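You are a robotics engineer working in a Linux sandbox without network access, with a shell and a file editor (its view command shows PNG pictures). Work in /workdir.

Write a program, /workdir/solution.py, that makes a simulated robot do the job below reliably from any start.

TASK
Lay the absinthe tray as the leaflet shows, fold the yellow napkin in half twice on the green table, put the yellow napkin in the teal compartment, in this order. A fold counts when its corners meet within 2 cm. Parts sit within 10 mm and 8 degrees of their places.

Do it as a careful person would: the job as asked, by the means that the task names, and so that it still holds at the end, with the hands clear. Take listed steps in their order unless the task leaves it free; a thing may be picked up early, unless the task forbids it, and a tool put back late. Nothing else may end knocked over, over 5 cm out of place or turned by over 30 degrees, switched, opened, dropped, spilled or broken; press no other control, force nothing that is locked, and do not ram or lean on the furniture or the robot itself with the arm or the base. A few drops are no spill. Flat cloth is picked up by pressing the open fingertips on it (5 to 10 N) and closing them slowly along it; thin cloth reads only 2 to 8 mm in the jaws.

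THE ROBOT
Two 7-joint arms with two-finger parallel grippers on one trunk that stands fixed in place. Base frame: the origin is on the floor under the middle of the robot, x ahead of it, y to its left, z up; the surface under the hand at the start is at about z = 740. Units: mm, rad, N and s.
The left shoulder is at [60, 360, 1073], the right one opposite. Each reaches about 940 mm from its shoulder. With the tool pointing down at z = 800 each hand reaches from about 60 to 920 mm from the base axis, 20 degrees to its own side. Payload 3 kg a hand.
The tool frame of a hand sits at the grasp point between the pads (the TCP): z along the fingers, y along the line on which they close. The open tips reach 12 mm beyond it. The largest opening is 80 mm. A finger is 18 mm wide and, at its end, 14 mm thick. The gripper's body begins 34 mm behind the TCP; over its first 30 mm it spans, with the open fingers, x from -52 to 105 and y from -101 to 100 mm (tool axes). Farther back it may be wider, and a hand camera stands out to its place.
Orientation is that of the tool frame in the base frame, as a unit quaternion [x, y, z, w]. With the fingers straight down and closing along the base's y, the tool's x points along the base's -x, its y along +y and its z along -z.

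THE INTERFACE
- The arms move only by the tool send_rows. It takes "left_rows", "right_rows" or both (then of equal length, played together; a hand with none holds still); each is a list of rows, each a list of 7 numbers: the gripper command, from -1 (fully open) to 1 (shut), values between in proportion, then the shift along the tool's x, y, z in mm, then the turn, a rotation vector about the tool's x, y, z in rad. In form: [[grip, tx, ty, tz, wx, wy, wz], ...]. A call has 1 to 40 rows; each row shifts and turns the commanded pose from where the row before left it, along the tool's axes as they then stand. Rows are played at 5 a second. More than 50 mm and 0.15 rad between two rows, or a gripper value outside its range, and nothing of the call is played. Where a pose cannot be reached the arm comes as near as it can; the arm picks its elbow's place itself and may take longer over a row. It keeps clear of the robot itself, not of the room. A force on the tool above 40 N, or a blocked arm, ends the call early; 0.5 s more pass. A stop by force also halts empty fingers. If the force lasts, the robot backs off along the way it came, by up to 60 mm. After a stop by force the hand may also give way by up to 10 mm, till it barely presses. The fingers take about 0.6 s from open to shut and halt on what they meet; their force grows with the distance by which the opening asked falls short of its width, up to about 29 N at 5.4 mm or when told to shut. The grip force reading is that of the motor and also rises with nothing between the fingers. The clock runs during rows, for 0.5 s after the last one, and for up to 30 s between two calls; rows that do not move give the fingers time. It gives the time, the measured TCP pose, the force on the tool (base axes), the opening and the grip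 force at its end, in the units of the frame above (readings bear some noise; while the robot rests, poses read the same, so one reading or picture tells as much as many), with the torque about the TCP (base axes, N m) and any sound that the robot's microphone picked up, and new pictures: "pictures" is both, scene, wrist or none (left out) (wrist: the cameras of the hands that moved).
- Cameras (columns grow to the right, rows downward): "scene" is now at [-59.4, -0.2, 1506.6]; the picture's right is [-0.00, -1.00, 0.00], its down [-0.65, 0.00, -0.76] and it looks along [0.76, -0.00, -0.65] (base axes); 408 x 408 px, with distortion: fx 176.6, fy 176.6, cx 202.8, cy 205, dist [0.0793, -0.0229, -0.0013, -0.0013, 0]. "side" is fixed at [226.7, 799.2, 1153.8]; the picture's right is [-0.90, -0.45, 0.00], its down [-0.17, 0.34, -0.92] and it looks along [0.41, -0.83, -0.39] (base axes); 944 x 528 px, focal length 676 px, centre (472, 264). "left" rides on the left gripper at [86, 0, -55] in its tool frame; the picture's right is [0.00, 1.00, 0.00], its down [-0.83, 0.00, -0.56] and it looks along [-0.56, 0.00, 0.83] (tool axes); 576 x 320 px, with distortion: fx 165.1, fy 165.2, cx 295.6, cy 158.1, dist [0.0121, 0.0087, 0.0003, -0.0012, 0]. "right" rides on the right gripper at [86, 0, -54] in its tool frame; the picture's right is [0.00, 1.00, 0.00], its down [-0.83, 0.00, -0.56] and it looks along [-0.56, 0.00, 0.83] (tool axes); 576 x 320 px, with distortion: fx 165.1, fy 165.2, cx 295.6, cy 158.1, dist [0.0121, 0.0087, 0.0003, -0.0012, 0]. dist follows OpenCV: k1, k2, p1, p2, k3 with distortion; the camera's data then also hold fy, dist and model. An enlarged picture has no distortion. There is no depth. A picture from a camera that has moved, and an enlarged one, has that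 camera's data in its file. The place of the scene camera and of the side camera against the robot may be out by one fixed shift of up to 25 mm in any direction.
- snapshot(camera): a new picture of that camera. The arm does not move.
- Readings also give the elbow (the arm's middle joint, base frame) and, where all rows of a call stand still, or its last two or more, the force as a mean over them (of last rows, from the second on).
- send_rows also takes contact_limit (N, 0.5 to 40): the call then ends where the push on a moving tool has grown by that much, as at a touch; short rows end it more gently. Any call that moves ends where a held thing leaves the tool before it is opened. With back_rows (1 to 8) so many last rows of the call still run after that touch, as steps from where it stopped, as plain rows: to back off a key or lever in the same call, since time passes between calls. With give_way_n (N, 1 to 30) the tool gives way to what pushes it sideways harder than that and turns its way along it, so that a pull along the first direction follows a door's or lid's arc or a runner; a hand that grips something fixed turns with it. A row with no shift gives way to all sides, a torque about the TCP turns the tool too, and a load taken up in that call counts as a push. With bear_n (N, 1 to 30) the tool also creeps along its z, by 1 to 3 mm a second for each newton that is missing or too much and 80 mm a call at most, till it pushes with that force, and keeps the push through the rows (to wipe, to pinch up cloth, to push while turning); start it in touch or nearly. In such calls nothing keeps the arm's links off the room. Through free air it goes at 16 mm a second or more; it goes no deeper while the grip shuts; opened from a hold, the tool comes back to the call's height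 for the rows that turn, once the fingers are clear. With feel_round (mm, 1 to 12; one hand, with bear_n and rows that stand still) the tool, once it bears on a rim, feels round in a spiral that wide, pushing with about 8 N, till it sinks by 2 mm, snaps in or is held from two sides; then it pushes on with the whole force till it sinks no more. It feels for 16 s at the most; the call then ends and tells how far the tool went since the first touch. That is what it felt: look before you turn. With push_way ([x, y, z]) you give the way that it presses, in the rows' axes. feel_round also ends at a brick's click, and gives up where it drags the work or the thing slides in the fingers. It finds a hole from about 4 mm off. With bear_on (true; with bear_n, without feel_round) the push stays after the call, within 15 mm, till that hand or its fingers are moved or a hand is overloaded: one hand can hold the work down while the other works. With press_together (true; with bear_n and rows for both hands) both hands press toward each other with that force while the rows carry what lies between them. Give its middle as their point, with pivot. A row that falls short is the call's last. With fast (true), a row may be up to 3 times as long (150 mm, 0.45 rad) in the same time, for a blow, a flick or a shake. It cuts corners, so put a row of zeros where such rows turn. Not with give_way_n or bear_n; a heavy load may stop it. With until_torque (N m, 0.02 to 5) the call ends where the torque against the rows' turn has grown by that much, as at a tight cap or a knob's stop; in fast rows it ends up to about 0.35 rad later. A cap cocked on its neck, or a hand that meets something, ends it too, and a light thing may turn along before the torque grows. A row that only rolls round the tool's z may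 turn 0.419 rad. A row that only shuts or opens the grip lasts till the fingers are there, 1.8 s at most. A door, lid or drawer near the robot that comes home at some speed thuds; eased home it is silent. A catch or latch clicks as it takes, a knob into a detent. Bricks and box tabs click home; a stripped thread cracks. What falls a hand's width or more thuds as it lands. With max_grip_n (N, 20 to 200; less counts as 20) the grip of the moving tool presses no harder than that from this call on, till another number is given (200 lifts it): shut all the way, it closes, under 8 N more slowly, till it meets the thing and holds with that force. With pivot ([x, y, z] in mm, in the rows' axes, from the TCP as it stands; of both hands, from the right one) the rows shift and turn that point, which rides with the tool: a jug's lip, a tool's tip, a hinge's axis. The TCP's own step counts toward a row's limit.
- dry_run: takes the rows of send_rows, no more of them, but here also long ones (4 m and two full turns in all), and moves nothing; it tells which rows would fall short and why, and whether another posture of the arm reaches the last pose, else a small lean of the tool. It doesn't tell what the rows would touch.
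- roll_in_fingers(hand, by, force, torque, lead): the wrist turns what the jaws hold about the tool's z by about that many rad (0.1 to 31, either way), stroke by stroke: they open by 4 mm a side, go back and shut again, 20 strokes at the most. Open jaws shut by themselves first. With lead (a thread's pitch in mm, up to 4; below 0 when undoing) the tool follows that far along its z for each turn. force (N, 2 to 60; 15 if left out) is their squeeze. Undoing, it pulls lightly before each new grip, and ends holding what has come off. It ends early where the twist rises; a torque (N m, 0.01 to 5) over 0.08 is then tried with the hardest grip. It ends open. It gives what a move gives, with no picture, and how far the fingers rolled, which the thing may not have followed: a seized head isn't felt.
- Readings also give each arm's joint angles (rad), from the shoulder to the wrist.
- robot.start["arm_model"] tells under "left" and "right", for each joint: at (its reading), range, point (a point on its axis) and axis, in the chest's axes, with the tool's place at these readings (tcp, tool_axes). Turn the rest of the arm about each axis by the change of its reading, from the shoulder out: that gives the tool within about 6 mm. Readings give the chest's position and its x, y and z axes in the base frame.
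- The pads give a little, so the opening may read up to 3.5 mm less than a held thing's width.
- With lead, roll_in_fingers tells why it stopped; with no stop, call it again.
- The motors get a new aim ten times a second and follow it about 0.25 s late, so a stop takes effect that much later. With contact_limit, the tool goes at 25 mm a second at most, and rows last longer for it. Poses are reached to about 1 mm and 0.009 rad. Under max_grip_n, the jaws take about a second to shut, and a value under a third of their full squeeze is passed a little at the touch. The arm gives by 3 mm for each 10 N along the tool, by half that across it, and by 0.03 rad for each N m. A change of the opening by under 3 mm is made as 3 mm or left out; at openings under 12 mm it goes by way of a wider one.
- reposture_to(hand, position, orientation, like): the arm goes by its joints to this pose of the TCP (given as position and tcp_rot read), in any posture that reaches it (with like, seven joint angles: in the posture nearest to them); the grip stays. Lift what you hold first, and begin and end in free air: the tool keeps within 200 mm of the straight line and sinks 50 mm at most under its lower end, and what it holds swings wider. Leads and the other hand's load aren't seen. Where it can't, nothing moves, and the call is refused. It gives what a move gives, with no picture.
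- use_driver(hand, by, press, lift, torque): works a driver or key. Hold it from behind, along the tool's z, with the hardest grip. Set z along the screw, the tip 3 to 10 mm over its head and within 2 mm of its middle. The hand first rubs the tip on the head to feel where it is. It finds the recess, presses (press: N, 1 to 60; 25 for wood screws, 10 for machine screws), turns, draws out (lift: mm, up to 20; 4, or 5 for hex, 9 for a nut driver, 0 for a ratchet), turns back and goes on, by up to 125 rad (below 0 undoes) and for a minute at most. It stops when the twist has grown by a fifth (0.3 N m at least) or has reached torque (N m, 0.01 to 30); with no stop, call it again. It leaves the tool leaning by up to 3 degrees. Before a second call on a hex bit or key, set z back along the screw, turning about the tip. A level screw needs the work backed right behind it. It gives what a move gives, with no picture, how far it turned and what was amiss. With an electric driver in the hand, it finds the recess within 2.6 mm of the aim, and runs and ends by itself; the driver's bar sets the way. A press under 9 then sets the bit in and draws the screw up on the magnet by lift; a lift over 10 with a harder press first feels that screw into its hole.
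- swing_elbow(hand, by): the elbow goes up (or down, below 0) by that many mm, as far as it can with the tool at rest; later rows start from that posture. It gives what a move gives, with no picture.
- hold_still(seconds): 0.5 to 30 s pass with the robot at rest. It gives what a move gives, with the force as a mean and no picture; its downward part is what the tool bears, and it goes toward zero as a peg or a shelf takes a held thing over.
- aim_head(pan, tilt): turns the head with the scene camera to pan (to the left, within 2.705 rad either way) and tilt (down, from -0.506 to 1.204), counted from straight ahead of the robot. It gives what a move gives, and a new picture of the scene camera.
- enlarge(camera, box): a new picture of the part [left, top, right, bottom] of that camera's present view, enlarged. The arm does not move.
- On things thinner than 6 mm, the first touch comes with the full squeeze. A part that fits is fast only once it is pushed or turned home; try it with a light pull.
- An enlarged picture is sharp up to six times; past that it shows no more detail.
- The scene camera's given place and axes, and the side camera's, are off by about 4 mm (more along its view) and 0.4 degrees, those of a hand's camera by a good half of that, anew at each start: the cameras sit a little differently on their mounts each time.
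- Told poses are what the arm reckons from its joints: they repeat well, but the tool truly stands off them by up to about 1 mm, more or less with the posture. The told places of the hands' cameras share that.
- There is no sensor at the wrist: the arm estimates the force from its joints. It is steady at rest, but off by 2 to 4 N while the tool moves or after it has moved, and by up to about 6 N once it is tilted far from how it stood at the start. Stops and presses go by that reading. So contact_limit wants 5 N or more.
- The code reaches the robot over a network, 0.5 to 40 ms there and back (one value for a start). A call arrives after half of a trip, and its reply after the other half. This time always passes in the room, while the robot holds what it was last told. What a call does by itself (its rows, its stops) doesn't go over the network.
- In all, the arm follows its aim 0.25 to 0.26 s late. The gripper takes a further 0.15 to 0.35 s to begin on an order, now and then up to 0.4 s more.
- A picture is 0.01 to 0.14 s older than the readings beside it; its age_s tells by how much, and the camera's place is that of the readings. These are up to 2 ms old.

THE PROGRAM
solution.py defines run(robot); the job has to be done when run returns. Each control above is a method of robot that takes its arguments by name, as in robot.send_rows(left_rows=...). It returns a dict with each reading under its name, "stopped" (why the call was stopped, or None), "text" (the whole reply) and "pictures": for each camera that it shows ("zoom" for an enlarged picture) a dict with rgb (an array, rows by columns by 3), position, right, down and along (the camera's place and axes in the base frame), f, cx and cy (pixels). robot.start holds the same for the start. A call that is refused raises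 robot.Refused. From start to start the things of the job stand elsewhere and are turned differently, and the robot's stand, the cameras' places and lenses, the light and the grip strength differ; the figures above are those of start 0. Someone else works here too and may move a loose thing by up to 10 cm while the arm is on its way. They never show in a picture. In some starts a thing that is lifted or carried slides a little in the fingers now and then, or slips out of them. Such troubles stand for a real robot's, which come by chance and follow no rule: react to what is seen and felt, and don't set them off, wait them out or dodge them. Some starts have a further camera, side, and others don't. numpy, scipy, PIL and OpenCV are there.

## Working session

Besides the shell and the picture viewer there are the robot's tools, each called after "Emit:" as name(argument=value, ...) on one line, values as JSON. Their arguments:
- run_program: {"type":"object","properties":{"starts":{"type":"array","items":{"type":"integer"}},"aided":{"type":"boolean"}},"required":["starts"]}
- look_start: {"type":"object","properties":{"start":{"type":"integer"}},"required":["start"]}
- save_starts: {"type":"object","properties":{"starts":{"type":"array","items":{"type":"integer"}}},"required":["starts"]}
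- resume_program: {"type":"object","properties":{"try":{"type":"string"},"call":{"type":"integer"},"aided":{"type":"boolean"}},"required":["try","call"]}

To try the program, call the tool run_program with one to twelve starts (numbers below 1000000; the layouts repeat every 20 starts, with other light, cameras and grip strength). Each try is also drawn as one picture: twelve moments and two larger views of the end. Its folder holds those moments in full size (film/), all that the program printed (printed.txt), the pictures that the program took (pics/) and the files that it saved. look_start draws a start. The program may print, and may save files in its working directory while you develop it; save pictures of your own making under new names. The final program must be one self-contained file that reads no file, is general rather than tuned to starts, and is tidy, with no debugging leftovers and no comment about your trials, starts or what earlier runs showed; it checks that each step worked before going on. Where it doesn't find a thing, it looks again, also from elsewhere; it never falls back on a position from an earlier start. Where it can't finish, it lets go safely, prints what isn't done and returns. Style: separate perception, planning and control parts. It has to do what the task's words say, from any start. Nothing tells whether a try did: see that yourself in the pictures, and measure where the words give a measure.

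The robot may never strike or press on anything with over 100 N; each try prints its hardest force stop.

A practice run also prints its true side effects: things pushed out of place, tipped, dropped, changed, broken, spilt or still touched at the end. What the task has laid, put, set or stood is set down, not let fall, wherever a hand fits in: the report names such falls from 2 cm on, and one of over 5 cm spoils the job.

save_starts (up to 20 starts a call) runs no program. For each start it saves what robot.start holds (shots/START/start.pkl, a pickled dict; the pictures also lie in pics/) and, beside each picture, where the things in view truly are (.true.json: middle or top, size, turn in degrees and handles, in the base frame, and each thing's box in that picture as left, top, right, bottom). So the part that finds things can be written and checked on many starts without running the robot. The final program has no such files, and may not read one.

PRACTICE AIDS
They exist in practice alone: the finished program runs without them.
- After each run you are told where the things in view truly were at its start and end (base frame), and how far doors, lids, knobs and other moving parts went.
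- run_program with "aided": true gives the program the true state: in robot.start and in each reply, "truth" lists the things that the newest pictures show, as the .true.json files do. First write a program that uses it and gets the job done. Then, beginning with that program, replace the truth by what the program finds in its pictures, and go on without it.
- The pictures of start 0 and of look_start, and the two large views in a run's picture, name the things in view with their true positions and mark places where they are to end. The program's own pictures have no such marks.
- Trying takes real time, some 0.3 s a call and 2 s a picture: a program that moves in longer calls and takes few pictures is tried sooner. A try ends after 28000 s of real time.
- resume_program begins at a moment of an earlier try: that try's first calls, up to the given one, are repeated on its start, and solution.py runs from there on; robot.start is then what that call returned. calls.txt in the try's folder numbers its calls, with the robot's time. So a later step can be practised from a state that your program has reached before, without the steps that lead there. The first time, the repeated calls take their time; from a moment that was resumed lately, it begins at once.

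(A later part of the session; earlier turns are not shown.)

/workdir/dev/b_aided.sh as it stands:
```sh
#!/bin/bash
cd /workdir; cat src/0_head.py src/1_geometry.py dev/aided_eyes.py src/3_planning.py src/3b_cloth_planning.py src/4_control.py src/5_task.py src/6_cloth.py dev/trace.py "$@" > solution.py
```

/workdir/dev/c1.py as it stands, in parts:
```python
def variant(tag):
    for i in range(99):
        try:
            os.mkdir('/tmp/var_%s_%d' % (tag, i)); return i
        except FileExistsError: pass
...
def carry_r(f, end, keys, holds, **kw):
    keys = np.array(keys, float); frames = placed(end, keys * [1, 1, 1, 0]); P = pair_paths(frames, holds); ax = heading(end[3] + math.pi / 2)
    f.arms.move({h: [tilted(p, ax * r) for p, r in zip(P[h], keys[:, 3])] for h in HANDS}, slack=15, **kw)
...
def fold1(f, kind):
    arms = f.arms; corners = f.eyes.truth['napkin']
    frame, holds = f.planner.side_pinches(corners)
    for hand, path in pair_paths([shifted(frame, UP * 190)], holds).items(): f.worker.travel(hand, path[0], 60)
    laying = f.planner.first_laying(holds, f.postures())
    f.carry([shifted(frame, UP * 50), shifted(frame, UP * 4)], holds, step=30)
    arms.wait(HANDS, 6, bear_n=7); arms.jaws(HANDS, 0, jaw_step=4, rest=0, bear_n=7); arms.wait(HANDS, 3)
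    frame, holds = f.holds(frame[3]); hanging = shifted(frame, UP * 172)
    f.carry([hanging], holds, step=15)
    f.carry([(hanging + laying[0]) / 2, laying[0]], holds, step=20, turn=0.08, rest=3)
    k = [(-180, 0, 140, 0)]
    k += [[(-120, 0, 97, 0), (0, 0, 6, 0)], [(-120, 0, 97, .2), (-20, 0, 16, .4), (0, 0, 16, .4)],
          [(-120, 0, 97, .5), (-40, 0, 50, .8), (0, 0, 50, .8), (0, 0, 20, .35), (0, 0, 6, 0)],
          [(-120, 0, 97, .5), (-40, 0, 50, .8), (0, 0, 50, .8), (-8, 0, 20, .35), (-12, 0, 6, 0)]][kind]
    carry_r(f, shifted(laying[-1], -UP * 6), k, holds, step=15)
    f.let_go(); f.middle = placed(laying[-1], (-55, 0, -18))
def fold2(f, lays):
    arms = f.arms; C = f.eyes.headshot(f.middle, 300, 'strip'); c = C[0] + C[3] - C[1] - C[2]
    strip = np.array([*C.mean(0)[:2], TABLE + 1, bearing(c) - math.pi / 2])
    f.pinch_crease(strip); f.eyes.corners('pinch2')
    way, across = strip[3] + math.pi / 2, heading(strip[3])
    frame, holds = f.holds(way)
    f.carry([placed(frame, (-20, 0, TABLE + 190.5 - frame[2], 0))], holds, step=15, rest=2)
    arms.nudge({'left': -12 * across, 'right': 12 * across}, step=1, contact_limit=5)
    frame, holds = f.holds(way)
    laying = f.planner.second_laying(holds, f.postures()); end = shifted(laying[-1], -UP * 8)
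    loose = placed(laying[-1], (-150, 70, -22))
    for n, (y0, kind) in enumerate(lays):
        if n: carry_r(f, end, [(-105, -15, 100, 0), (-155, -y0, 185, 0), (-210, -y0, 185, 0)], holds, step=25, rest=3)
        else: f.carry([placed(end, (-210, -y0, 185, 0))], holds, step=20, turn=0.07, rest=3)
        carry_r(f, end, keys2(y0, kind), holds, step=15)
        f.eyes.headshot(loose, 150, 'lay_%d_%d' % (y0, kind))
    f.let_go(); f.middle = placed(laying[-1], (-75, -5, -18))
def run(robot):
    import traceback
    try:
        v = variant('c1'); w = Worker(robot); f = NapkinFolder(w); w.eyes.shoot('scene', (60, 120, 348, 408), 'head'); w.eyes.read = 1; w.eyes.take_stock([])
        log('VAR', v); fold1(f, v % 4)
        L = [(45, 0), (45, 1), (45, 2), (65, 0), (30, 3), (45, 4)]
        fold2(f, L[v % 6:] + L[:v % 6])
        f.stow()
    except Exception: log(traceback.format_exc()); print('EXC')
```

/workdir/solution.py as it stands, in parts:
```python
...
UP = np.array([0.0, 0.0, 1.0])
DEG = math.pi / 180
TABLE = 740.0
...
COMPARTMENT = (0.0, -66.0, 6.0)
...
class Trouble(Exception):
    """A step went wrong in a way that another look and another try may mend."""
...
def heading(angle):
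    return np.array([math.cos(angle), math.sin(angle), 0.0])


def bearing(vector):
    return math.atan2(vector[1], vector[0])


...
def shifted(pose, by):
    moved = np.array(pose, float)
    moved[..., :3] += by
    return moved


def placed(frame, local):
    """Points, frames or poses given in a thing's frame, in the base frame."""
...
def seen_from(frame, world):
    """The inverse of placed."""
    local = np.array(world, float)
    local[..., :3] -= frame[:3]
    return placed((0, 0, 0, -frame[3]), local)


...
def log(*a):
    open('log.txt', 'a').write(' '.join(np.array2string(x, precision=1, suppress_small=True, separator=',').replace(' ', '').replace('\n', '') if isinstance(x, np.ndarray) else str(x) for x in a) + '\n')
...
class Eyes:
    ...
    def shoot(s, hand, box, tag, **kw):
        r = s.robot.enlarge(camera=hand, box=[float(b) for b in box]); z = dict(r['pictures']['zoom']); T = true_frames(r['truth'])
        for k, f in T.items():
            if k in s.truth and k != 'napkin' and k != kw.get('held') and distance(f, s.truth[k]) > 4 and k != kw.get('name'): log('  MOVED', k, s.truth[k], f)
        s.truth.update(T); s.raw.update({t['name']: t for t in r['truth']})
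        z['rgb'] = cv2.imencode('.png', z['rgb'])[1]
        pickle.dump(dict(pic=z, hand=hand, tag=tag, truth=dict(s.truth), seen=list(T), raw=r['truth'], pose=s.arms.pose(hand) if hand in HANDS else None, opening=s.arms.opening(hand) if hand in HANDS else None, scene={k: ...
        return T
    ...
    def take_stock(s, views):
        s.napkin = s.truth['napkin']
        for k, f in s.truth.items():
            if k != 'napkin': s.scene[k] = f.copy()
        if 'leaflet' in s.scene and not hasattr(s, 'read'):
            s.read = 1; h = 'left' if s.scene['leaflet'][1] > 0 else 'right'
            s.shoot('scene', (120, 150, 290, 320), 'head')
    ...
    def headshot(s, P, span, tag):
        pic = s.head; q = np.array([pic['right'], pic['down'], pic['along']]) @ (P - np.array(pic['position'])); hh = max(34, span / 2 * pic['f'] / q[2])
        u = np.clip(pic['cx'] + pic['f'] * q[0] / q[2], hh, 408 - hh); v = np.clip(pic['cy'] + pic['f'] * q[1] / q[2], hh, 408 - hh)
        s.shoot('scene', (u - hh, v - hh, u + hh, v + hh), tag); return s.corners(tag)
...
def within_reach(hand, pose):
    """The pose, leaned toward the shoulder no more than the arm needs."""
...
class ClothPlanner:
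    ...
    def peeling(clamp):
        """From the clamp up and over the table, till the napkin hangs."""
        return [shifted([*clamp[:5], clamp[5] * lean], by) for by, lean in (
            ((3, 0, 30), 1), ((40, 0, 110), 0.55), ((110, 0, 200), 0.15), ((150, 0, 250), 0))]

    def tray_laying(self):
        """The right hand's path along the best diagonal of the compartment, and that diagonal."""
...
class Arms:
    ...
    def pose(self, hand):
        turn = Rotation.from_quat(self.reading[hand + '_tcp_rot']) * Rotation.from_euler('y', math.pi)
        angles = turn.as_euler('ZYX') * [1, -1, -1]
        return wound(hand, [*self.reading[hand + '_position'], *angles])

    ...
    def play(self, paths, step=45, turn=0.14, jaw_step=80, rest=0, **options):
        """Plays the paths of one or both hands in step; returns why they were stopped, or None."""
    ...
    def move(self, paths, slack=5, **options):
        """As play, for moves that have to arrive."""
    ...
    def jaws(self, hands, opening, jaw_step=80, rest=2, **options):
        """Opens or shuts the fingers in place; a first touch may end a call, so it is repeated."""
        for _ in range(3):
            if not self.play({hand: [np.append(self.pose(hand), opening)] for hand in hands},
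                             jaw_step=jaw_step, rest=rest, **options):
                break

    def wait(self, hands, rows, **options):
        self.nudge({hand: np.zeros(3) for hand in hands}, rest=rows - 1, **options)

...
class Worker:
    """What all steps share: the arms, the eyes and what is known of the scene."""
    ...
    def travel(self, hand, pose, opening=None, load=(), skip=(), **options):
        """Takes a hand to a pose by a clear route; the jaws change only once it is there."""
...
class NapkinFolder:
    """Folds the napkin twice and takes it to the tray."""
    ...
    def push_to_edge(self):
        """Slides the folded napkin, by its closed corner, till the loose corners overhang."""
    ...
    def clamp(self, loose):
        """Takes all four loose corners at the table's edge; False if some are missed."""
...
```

```bash
cd /workdir; grep -h centre runs/059*/log.txt; python3 - <<'E'
s=open('dev/c1.py').read()
s=s[:s.index('def run(robot)')]
s=s.replace("carry_r(f, shifted(laying[-1], -UP * 6), k, holds, step=15)","carry_r(f, shifted(laying[-1], -UP * 6), k, holds, step=15)")
s=s.replace("""    for n, (y0, kind) in enumerate(lays):
""","""    P = {}
    for n, (y0, kind) in enumerate(lays + [(None, 3)]):
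        if y0 is None:
            ys = sorted(y for y, k in P if k == 3); y0 = int(np.interp(1, np.maximum.accumulate([P[y, 3] for y in ys]), ys))
""").replace("""        f.eyes.headshot(loose, 150, 'lay_%d_%d' % (y0, kind))
""","""        C = f.eyes.headshot(loose, 150, 'lay_%d_%d' % (y0, kind)); P[y0, kind] = (C[0] - C[1]) @ heading(-45 * DEG)
""")
s+='''
def diag(f, tag, P):
    C = f.eyes.headshot(P, 300, tag); c = np.array([t for n, t in f.eyes.raw.items() if n.endswith('napkin')][0]['centre'])
    L = seen_from([*C.mean(0), bearing(C.mean(0) - c)], C)
    log('DIAG', tag, 'S %.1f' % max(np.linalg.norm(a - b) for a in C for b in C), L.round().astype(int)); return C, c
def release(f, pose, way, kind):
    arms = f.arms
    if kind == 0:
        arms.jaws(['right'], 36, jaw_step=12, rest=0)
        arms.move({'right': [shifted(pose, 12 * way + UP * 12), shifted(pose, 25 * way + UP * 60)]}, step=10, slack=10)
    if kind == 1:
        arms.play({'right': [np.append(pose, 54)]}, rest=1)
        arms.play({'right': [shifted(pose, 22 * way + UP * 3)]}, step=11, rest=2)
        arms.move({'right': [shifted(pose, 24 * way + UP * 60)]}, step=10, slack=10)
    if kind == 2:
        arms.play({'right': [np.append(pose, 76)]}, rest=4)
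        arms.move({'right': [shifted(pose, UP * 60)]}, step=10, slack=10)
def cycle(f, kind, tray):
    arms = f.arms
    if not f.clamp(f.push_to_edge()): raise Trouble('clamp')
    if tray: path, way = f.planner.tray_laying()
    else:
        p = arms.pose('right'); way = heading(math.pi); end = np.array([f.scene['table'][0] + 70, p[1], TABLE + 14, math.pi])
        path = [within_reach('right', placed(end, (*q, -math.pi / 2, 0, 0))) for q in f.planner.TRAY_LAYING]
    arms.move({'right': f.planner.peeling(arms.pose('right'))}, step=15, rest=2)
    f.worker.travel('right', path[0], load=f.planner.HANGING, step=25); arms.wait(['right'], 3)
    arms.move({'right': path[1:]}, step=15, slack=10)
    diag(f, 'down', path[-1][:3]); release(f, path[-1], way, kind)
    C, c = diag(f, 'rel%d' % kind, path[-1][:3]); f.middle = c
    if tray: log('   centre', seen_from(f.scene['tray'], c) - COMPARTMENT, seen_from([*path[-1][:3], bearing(way)], C.mean(0)))
def run(robot):
    import traceback
    try:
        v = variant('c2'); w = Worker(robot); f = NapkinFolder(w); w.eyes.shoot('scene', (60, 120, 348, 408), 'head'); w.eyes.read = 1; w.eyes.take_stock([])
        log('VAR', v); fold1(f, 0)
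        L = [(0, 3), (25, 3), (45, 3), (65, 3), (65, 0)]
        fold2(f, L[v % 5:] + L[:v % 5]); diag(f, 'free', f.middle)
        cycle(f, v % 3, 0); cycle(f, (v + 1) % 3, 0); cycle(f, (v + 2) % 3, 1)
    except Exception: log(traceback.format_exc()); print('EXC')
'''
open('dev/c2.py','w').write(s)
E
bash dev/b_aided.sh dev/c2.py; python3 -c "import ast;ast.parse(open('solution.py').read())"
```

```text
   centre [-2.5,6.2,5.]
   centre [6.6,4.7,3.]
   centre [9.6,5.4,3.]
   centre [8.6,3.,9.]
   centre [5.7,6.4,9.]
   centre [-14.2,-8.7,3.]
```

Emit:
run_program(starts=[300,301,304,305,308,319,320,321,324,325,328,339], aided=true)

```text
start 300: the program ran to its end; ended at 155 s after 61 calls; force stops 0; side effects: wj abs sugar is still touched; picture: runs/062_start300/film.png
truly, at the start (base frame, mm): walnut serving tray middle [602.0, -323.0, 751.0], turned -109.0 degrees; corked water carafe middle [806.0, 349.0, 794.0], turned 2.0 degrees; green-rimmed saucer middle [556.0, 222.0, 749.0], turned -172.0 degrees; absinthe glass middle [692.0, 263.0, 803.0], turned -173.0 degrees; slotted spoon middle [488.0, 363.0, 760.0], turned -179.0 degrees; sugar cube middle [726.0, 91.0, 748.0], turned 171.0 degrees; yellow napkin middle [566.0, 4.0, 740.0], its own corners [[403.0, 154.0, 741.0], [416.0, -148.0, 741.0], [720.0, -141.0, 741.0], [706.0, 162.0, 741.0]], 100% lying open; green table top [720.0, 0.0, 740.0], turned -90.0 degrees; teal compartment top [539.0, -302.0, 746.0], turned -109.0 degrees; spoon rest middle [507.0, 363.0, 749.0], turned -89.0 degrees; leaflet middle [916.0, 16.0, 873.0], turned -89.0 degrees
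truly, at the end (base frame, mm): walnut serving tray middle [602.0, -323.0, 751.0], turned -109.0 degrees; corked water carafe middle [806.0, 349.0, 794.0], turned 2.0 degrees; green-rimmed saucer middle [556.0, 222.0, 749.0], turned -172.0 degrees; absinthe glass middle [772.0, 292.0, 775.0], turned 41.0 degrees; slotted spoon middle [488.0, 363.0, 760.0], turned -179.0 degrees; sugar cube middle [728.0, 92.0, 748.0], turned 171.0 degrees; yellow napkin middle [615.0, 42.0, 746.0], its own corners [[522.0, 31.0, 741.0], [509.0, 30.0, 743.0], [513.0, 28.0, 742.0], [525.0, 26.0, 741.0]], 27% lying open; green table top [720.0, 0.0, 740.0], turned -90.0 degrees; teal compartment top [539.0, -302.0, 746.0], turned -109.0 degrees; leaflet middle [916.0, 16.0, 873.0], turned -89.0 degrees; spoon rest middle [507.0, 363.0, 749.0], turned -89.0 degrees
EXC

start 301: the program ran to its end; ended at 302 s after 133 calls; force stops 0; side effects: none; picture: runs/062_start301/film.png
truly, at the start (base frame, mm): walnut serving tray middle [505.0, -369.0, 751.0], turned -168.0 degrees; corked water carafe middle [699.0, 450.0, 794.0], turned -124.0 degrees; green-rimmed saucer middle [469.0, 252.0, 749.0], turned -116.0 degrees; absinthe glass middle [608.0, 263.0, 803.0], turned -152.0 degrees; slotted spoon middle [464.0, 412.0, 760.0], turned 166.0 degrees; sugar cube middle [714.0, 240.0, 748.0], turned 143.0 degrees; yellow napkin middle [516.0, 4.0, 740.0], its own corners [[353.0, 154.0, 741.0], [366.0, -148.0, 741.0], [670.0, -141.0, 741.0], [656.0, 162.0, 741.0]], 100% lying open; green table top [670.0, 0.0, 740.0], turned -90.0 degrees; teal compartment top [491.0, -305.0, 746.0], turned -168.0 degrees; spoon rest middle [482.0, 408.0, 749.0],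 turned -104.0 degrees; leaflet middle [811.0, -128.0, 873.0], turned -93.0 degrees
truly, at the end (base frame, mm): walnut serving tray middle [505.0, -369.0, 751.0], turned -168.0 degrees; corked water carafe middle [699.0, 450.0, 794.0], turned -124.0 degrees; green-rimmed saucer middle [376.0, 277.0, 749.0], turned -113.0 degrees; absinthe glass middle [608.0, 263.0, 803.0], turned -152.0 degrees; slotted spoon middle [464.0, 412.0, 760.0], turned 166.0 degrees; sugar cube middle [714.0, 240.0, 748.0], turned 143.0 degrees; yellow napkin middle [495.0, -289.0, 749.0], its own corners [[407.0, -232.0, 747.0], [420.0, -258.0, 750.0], [416.0, -256.0, 749.0], [410.0, -249.0, 747.0]], 28% lying open; green table top [670.0, 0.0, 740.0], turned -90.0 degrees; teal compartment top [491.0, -305.0, 746.0], turned -168.0 degrees; spoon rest middle [482.0, 408.0, 749.0], turned -104.0 degrees; leaflet middle [811.0, -128.0, 873.0], turned -93.0 degrees

start 304: the program ran to its end; ended at 306 s after 136 calls; force stops 0; side effects: none; picture: runs/062_start304/film.png
truly, at the start (base frame, mm): walnut serving tray middle [656.0, -367.0, 751.0], turned -104.0 degrees; corked water carafe middle [804.0, 340.0, 794.0], turned -155.0 degrees; green-rimmed saucer middle [481.0, 226.0, 749.0], turned 16.0 degrees; absinthe glass middle [694.0, 286.0, 803.0], turned -21.0 degrees; slotted spoon middle [551.0, 387.0, 760.0], turned 178.0 degrees; sugar cube middle [593.0, 309.0, 748.0], turned 170.0 degrees; yellow napkin middle [616.0, 4.0, 740.0], its own corners [[453.0, 154.0, 741.0], [466.0, -148.0, 741.0], [770.0, -140.0, 741.0], [756.0, 162.0, 741.0]], 100% lying open; green table top [770.0, 0.0, 740.0], turned -90.0 degrees; teal compartment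 top [592.0, -351.0, 746.0], turned -104.0 degrees; leaflet middle [883.0, 65.0, 873.0], turned -88.0 degrees; spoon rest middle [570.0, 386.0, 749.0], turned -92.0 degrees
truly, at the end (base frame, mm): walnut serving tray middle [656.0, -367.0, 751.0], turned -104.0 degrees; corked water carafe middle [804.0, 340.0, 794.0], turned -155.0 degrees; green-rimmed saucer middle [481.0, 226.0, 749.0], turned 16.0 degrees; absinthe glass middle [694.0, 286.0, 803.0], turned -21.0 degrees; slotted spoon middle [551.0, 387.0, 760.0], turned 178.0 degrees; sugar cube middle [593.0, 309.0, 748.0], turned 170.0 degrees; yellow napkin middle [588.0, -344.0, 749.0], its own corners [[545.0, -250.0, 747.0], [544.0, -276.0, 756.0], [536.0, -281.0, 757.0], [535.0, -266.0, 750.0]], 28% lying open; green table top [770.0, 0.0, 740.0], turned -90.0 degrees; teal compartment top [592.0, -351.0, 746.0], turned -104.0 degrees; spoon rest middle [570.0, 386.0, 749.0], turned -92.0 degrees

start 305: the program ran to its end; ended at 329 s after 138 calls; force stops 0; side effects: none; picture: runs/062_start305/film.png
truly, at the start (base frame, mm): walnut serving tray middle [605.0, -377.0, 751.0], turned -17.0 degrees; corked water carafe middle [696.0, 284.0, 794.0], turned -79.0 degrees; green-rimmed saucer middle [504.0, 263.0, 749.0], turned -80.0 degrees; absinthe glass middle [517.0, 469.0, 803.0], turned -133.0 degrees; slotted spoon middle [601.0, 375.0, 760.0], turned 180.0 degrees; sugar cube middle [718.0, 183.0, 748.0], turned 168.0 degrees; yellow napkin middle [650.0, 3.0, 740.0], its own corners [[483.0, 149.0, 741.0], [504.0, -153.0, 741.0], [808.0, -137.0, 741.0], [786.0, 165.0, 741.0]], 100% lying open; green table top [770.0, 0.0, 740.0], turned -90.0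 degrees; teal compartment top [586.0, -440.0, 746.0], turned -17.0 degrees; spoon rest middle [620.0, 375.0, 749.0], turned -90.0 degrees; leaflet middle [938.0, -10.0, 873.0], turned -84.0 degrees
truly, at the end (base frame, mm): walnut serving tray middle [605.0, -377.0, 751.0], turned -17.0 degrees; corked water carafe middle [696.0, 284.0, 794.0], turned -79.0 degrees; green-rimmed saucer middle [504.0, 263.0, 749.0], turned -80.0 degrees; absinthe glass middle [517.0, 469.0, 803.0], turned -133.0 degrees; slotted spoon middle [601.0, 375.0, 760.0], turned 180.0 degrees; sugar cube middle [718.0, 183.0, 748.0], turned 168.0 degrees; yellow napkin middle [594.0, -425.0, 749.0], its own corners [[545.0, -337.0, 748.0], [545.0, -362.0, 750.0], [535.0, -364.0, 749.0], [537.0, -350.0, 747.0]], 28% lying open; green table top [770.0, 0.0, 740.0], turned -90.0 degrees; teal compartment top [586.0, -440.0, 746.0], turned -17.0 degrees; spoon rest middle [620.0, 375.0, 749.0], turned -90.0 degrees

start 308: the program ran to its end; ended at 305 s after 134 calls; force stops 0; side effects: none; picture: runs/062_start308/film.png
truly, at the start (base frame, mm): walnut serving tray middle [672.0, -429.0, 751.0], turned -85.0 degrees; corked water carafe middle [768.0, 220.0, 794.0], turned 40.0 degrees; green-rimmed saucer middle [542.0, 170.0, 749.0], turned -91.0 degrees; absinthe glass middle [613.0, 420.0, 803.0], turned -74.0 degrees; slotted spoon middle [651.0, 325.0, 760.0], turned 180.0 degrees; sugar cube middle [566.0, 251.0, 748.0], turned 2.0 degrees; yellow napkin middle [650.0, -15.0, 740.0], its own corners [[490.0, 137.0, 741.0], [499.0, -164.0, 741.0], [802.0, -160.0, 741.0], [790.0, 142.0, 741.0]], 100% lying open; green table top [820.0, -50.0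, 740.0], turned -90.0 degrees; teal compartment top [606.0, -435.0, 746.0], turned -85.0 degrees; spoon rest middle [670.0, 325.0, 749.0], turned -90.0 degrees
truly, at the end (base frame, mm): walnut serving tray middle [672.0, -429.0, 751.0], turned -85.0 degrees; corked water carafe middle [768.0, 220.0, 794.0], turned 40.0 degrees; green-rimmed saucer middle [542.0, 170.0, 749.0], turned -91.0 degrees; absinthe glass middle [613.0, 420.0, 803.0], turned -74.0 degrees; slotted spoon middle [651.0, 325.0, 760.0], turned 180.0 degrees; sugar cube middle [566.0, 251.0, 748.0], turned 2.0 degrees; yellow napkin middle [602.0, -427.0, 749.0], its own corners [[527.0, -353.0, 747.0], [534.0, -380.0, 750.0], [531.0, -381.0, 749.0], [528.0, -365.0, 748.0]], 28% lying open; green table top [820.0, -50.0, 740.0], turned -90.0 degrees; teal compartment top [606.0, -435.0, 746.0], turned -85.0 degrees

start 319: the program ran to its end; ended at 312 s after 138 calls; force stops 0; side effects: none; picture: runs/062_start319/film.png
truly, at the start (base frame, mm): walnut serving tray middle [637.0, -381.0, 751.0], turned -22.0 degrees; corked water carafe middle [810.0, 212.0, 794.0], turned 175.0 degrees; green-rimmed saucer middle [526.0, 243.0, 749.0], turned -25.0 degrees; absinthe glass middle [634.0, 485.0, 803.0], turned 75.0 degrees; slotted spoon middle [543.0, 376.0, 760.0], turned 177.0 degrees; sugar cube middle [776.0, 412.0, 748.0], turned 60.0 degrees; yellow napkin middle [616.0, 4.0, 740.0], its own corners [[453.0, 154.0, 741.0], [466.0, -148.0, 741.0], [770.0, -141.0, 741.0], [756.0, 162.0, 741.0]], 100% lying open; green table top [770.0, 0.0, 740.0], turned -90.0 degrees; teal compartment top [612.0, -442.0, 746.0], turned -22.0 degrees; spoon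 rest middle [562.0, 375.0, 749.0], turned -93.0 degrees
truly, at the end (base frame, mm): walnut serving tray middle [637.0, -381.0, 751.0], turned -22.0 degrees; corked water carafe middle [810.0, 212.0, 794.0], turned 175.0 degrees; green-rimmed saucer middle [526.0, 243.0, 749.0], turned -25.0 degrees; absinthe glass middle [634.0, 485.0, 803.0], turned 75.0 degrees; slotted spoon middle [543.0, 376.0, 760.0], turned 177.0 degrees; sugar cube middle [776.0, 412.0, 748.0], turned 60.0 degrees; yellow napkin middle [605.0, -441.0, 751.0], its own corners [[593.0, -336.0, 750.0], [581.0, -366.0, 755.0], [570.0, -359.0, 758.0], [570.0, -360.0, 748.0]], 28% lying open; green table top [770.0, 0.0, 740.0], turned -90.0 degrees; teal compartment top [612.0, -442.0, 746.0], turned -22.0 degrees; spoon rest middle [562.0, 375.0, 749.0], turned -93.0 degrees

start 320: the program ran to its end; ended at 308 s after 135 calls; force stops 0; side effects: none; picture: runs/062_start320/film.png
truly, at the start (base frame, mm): walnut serving tray middle [602.0, -323.0, 751.0], turned -109.0 degrees; corked water carafe middle [806.0, 349.0, 794.0], turned 2.0 degrees; green-rimmed saucer middle [556.0, 222.0, 749.0], turned -172.0 degrees; absinthe glass middle [692.0, 263.0, 803.0], turned -173.0 degrees; slotted spoon middle [488.0, 363.0, 760.0], turned -179.0 degrees; sugar cube middle [726.0, 92.0, 748.0], turned 171.0 degrees; yellow napkin middle [566.0, 4.0, 740.0], its own corners [[403.0, 154.0, 741.0], [416.0, -148.0, 741.0], [720.0, -140.0, 741.0], [706.0, 162.0, 741.0]], 100% lying open; green table top [720.0, 0.0, 740.0], turned -90.0 degrees; teal compartment top [539.0, -302.0, 746.0], turned -109.0 degrees; spoon rest middle [507.0, 363.0, 749.0],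 turned -89.0 degrees; leaflet middle [916.0, 17.0, 873.0], turned -89.0 degrees
truly, at the end (base frame, mm): walnut serving tray middle [602.0, -323.0, 751.0], turned -109.0 degrees; corked water carafe middle [806.0, 349.0, 794.0], turned 2.0 degrees; green-rimmed saucer middle [555.0, 222.0, 749.0], turned -172.0 degrees; absinthe glass middle [703.0, 331.0, 775.0], turned 79.0 degrees; slotted spoon middle [488.0, 363.0, 760.0], turned -179.0 degrees; sugar cube middle [726.0, 92.0, 748.0], turned 171.0 degrees; yellow napkin middle [542.0, -297.0, 749.0], its own corners [[512.0, -197.0, 750.0], [497.0, -240.0, 749.0], [490.0, -231.0, 748.0], [497.0, -214.0, 755.0]], 28% lying open; green table top [720.0, 0.0, 740.0], turned -90.0 degrees; teal compartment top [539.0, -302.0, 746.0], turned -109.0 degrees; spoon rest middle [507.0, 363.0, 749.0], turned -89.0 degrees

start 321: the program ran to its end; ended at 305 s after 132 calls; force stops 0; side effects: none; picture: runs/062_start321/film.png
truly, at the start (base frame, mm): walnut serving tray middle [505.0, -369.0, 751.0], turned -168.0 degrees; corked water carafe middle [699.0, 450.0, 794.0], turned -124.0 degrees; green-rimmed saucer middle [469.0, 252.0, 749.0], turned -116.0 degrees; absinthe glass middle [608.0, 263.0, 803.0], turned -152.0 degrees; slotted spoon middle [464.0, 412.0, 760.0], turned 166.0 degrees; sugar cube middle [714.0, 240.0, 748.0], turned 143.0 degrees; yellow napkin middle [516.0, 4.0, 740.0], its own corners [[353.0, 154.0, 741.0], [366.0, -148.0, 741.0], [670.0, -141.0, 741.0], [656.0, 162.0, 741.0]], 100% lying open; green table top [670.0, 0.0, 740.0], turned -90.0 degrees; teal compartment top [491.0, -305.0, 746.0], turned -168.0 degrees; leaflet middle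 [811.0, -128.0, 873.0], turned -93.0 degrees; spoon rest middle [482.0, 408.0, 749.0], turned -104.0 degrees
truly, at the end (base frame, mm): walnut serving tray middle [505.0, -369.0, 751.0], turned -168.0 degrees; corked water carafe middle [699.0, 450.0, 794.0], turned -124.0 degrees; green-rimmed saucer middle [469.0, 252.0, 749.0], turned -116.0 degrees; absinthe glass middle [608.0, 263.0, 803.0], turned -152.0 degrees; slotted spoon middle [464.0, 412.0, 760.0], turned 166.0 degrees; sugar cube middle [714.0, 240.0, 748.0], turned 143.0 degrees; yellow napkin middle [494.0, -294.0, 749.0], its own corners [[411.0, -245.0, 753.0], [419.0, -259.0, 752.0], [412.0, -262.0, 751.0], [409.0, -255.0, 751.0]], 28% lying open; green table top [670.0, 0.0, 740.0], turned -90.0 degrees; teal compartment top [491.0, -305.0, 746.0], turned -168.0 degrees; spoon rest middle [482.0, 408.0, 749.0], turned -104.0 degrees; leaflet middle [811.0, -128.0, 873.0], turned -93.0 degrees

start 324: the program ran to its end; ended at 300 s after 136 calls; force stops 0; side effects: none; picture: runs/062_start324/film.png
truly, at the start (base frame, mm): walnut serving tray middle [656.0, -367.0, 751.0], turned -104.0 degrees; corked water carafe middle [804.0, 340.0, 794.0], turned -155.0 degrees; green-rimmed saucer middle [481.0, 226.0, 749.0], turned 16.0 degrees; absinthe glass middle [694.0, 286.0, 803.0], turned -21.0 degrees; slotted spoon middle [551.0, 387.0, 760.0], turned 178.0 degrees; sugar cube middle [593.0, 308.0, 748.0], turned 170.0 degrees; yellow napkin middle [616.0, 4.0, 740.0], its own corners [[453.0, 154.0, 741.0], [466.0, -148.0, 741.0], [770.0, -141.0, 741.0], [756.0, 162.0, 741.0]], 100% lying open; green table top [770.0, 0.0, 740.0], turned -90.0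 degrees; teal compartment top [591.0, -351.0, 746.0], turned -104.0 degrees; leaflet middle [883.0, 65.0, 873.0], turned -88.0 degrees; spoon rest middle [570.0, 386.0, 749.0], turned -92.0 degrees
truly, at the end (base frame, mm): walnut serving tray middle [656.0, -367.0, 751.0], turned -104.0 degrees; corked water carafe middle [804.0, 340.0, 794.0], turned -155.0 degrees; green-rimmed saucer middle [481.0, 226.0, 749.0], turned 16.0 degrees; absinthe glass middle [694.0, 286.0, 803.0], turned -21.0 degrees; slotted spoon middle [551.0, 387.0, 760.0], turned 178.0 degrees; sugar cube middle [593.0, 308.0, 748.0], turned 170.0 degrees; yellow napkin middle [577.0, -349.0, 749.0], its own corners [[556.0, -250.0, 747.0], [542.0, -278.0, 750.0], [544.0, -268.0, 749.0], [549.0, -261.0, 747.0]], 28% lying open; green table top [770.0, 0.0, 740.0], turned -90.0 degrees; teal compartment top [591.0, -351.0, 746.0], turned -104.0 degrees; spoon rest middle [570.0, 386.0, 749.0], turned -92.0 degrees

start 325: the program ran to its end; ended at 312 s after 137 calls; force stops 0; side effects: none; picture: runs/062_start325/film.png
truly, at the start (base frame, mm): walnut serving tray middle [605.0, -377.0, 751.0], turned -17.0 degrees; corked water carafe middle [696.0, 284.0, 794.0], turned -79.0 degrees; green-rimmed saucer middle [504.0, 263.0, 749.0], turned -80.0 degrees; absinthe glass middle [517.0, 469.0, 803.0], turned -133.0 degrees; slotted spoon middle [601.0, 375.0, 760.0], turned 180.0 degrees; sugar cube middle [718.0, 183.0, 748.0], turned 168.0 degrees; yellow napkin middle [650.0, 3.0, 740.0], its own corners [[483.0, 149.0, 741.0], [504.0, -153.0, 741.0], [808.0, -137.0, 741.0], [786.0, 165.0, 741.0]], 100% lying open; green table top [770.0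, 0.0, 740.0], turned -90.0 degrees; teal compartment top [586.0, -440.0, 746.0], turned -17.0 degrees; spoon rest middle [620.0, 375.0, 749.0], turned -90.0 degrees
truly, at the end (base frame, mm): walnut serving tray middle [605.0, -377.0, 751.0], turned -17.0 degrees; corked water carafe middle [696.0, 284.0, 794.0], turned -79.0 degrees; green-rimmed saucer middle [504.0, 263.0, 749.0], turned -80.0 degrees; absinthe glass middle [517.0, 469.0, 803.0], turned -133.0 degrees; slotted spoon middle [601.0, 375.0, 760.0], turned 180.0 degrees; sugar cube middle [718.0, 183.0, 748.0], turned 168.0 degrees; yellow napkin middle [591.0, -429.0, 749.0], its own corners [[545.0, -336.0, 747.0], [547.0, -364.0, 750.0], [535.0, -366.0, 749.0], [536.0, -351.0, 747.0]], 28% lying open; green table top [770.0, 0.0, 740.0], turned -90.0 degrees; teal compartment top [586.0, -440.0, 746.0], turned -17.0 degrees; spoon rest middle [620.0, 375.0, 749.0], turned -90.0 degrees

start 328: the program ran to its end; ended at 303 s after 133 calls; force stops 0; side effects: none; picture: runs/062_start328/film.png
truly, at the start (base frame, mm): walnut serving tray middle [672.0, -430.0, 751.0], turned -85.0 degrees; corked water carafe middle [768.0, 220.0, 794.0], turned 40.0 degrees; green-rimmed saucer middle [542.0, 170.0, 749.0], turned -91.0 degrees; absinthe glass middle [613.0, 420.0, 803.0], turned -74.0 degrees; slotted spoon middle [651.0, 325.0, 760.0], turned 180.0 degrees; sugar cube middle [566.0, 251.0, 748.0], turned 2.0 degrees; yellow napkin middle [650.0, -15.0, 740.0], its own corners [[490.0, 137.0, 741.0], [499.0, -164.0, 741.0], [802.0, -160.0, 741.0], [790.0, 142.0, 741.0]], 100% lying open; green table top [820.0, -50.0, 740.0], turned -90.0 degrees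; teal compartment top [606.0, -435.0, 746.0], turned -85.0 degrees
truly, at the end (base frame, mm): walnut serving tray middle [672.0, -430.0, 751.0], turned -85.0 degrees; corked water carafe middle [768.0, 220.0, 794.0], turned 40.0 degrees; green-rimmed saucer middle [542.0, 170.0, 749.0], turned -91.0 degrees; absinthe glass middle [613.0, 420.0, 803.0], turned -74.0 degrees; slotted spoon middle [651.0, 325.0, 760.0], turned 180.0 degrees; sugar cube middle [566.0, 251.0, 748.0], turned 2.0 degrees; yellow napkin middle [597.0, -434.0, 749.0], its own corners [[534.0, -352.0, 749.0], [540.0, -381.0, 750.0], [533.0, -384.0, 749.0], [529.0, -365.0, 750.0]], 28% lying open; green table top [820.0, -50.0, 740.0], turned -90.0 degrees; teal compartment top [606.0, -435.0, 746.0], turned -85.0 degrees

start 339: the program ran to its end; ended at 303 s after 135 calls; force stops 0; side effects: none; picture: runs/062_start339/film.png
truly, at the start (base frame, mm): walnut serving tray middle [637.0, -380.0, 751.0], turned -22.0 degrees; corked water carafe middle [810.0, 212.0, 794.0], turned 175.0 degrees; green-rimmed saucer middle [526.0, 243.0, 749.0], turned -25.0 degrees; absinthe glass middle [634.0, 485.0, 803.0], turned 75.0 degrees; slotted spoon middle [543.0, 376.0, 760.0], turned 177.0 degrees; sugar cube middle [776.0, 413.0, 748.0], turned 60.0 degrees; yellow napkin middle [616.0, 4.0, 740.0], its own corners [[453.0, 154.0, 741.0], [466.0, -148.0, 741.0], [770.0, -140.0, 741.0], [756.0, 162.0, 741.0]], 100% lying open; green table top [770.0, 0.0, 740.0], turned -90.0 degrees; teal compartment top [612.0, -442.0, 746.0], turned -22.0 degrees; spoon rest middle [562.0, 375.0, 749.0], turned -93.0 degrees
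truly, at the end (base frame, mm): walnut serving tray middle [637.0, -380.0, 751.0], turned -22.0 degrees; corked water carafe middle [810.0, 212.0, 794.0], turned 175.0 degrees; green-rimmed saucer middle [526.0, 243.0, 749.0], turned -25.0 degrees; absinthe glass middle [634.0, 485.0, 803.0], turned 75.0 degrees; slotted spoon middle [543.0, 376.0, 760.0], turned 177.0 degrees; sugar cube middle [776.0, 413.0, 748.0], turned 60.0 degrees; yellow napkin middle [608.0, -433.0, 749.0], its own corners [[581.0, -333.0, 747.0], [576.0, -359.0, 750.0], [569.0, -356.0, 749.0], [573.0, -348.0, 748.0]], 28% lying open; green table top [770.0, 0.0, 740.0], turned -90.0 degrees; teal compartment top [612.0, -442.0, 746.0], turned -22.0 degrees; spoon rest middle [562.0, 375.0, 749.0], turned -93.0 degrees
```

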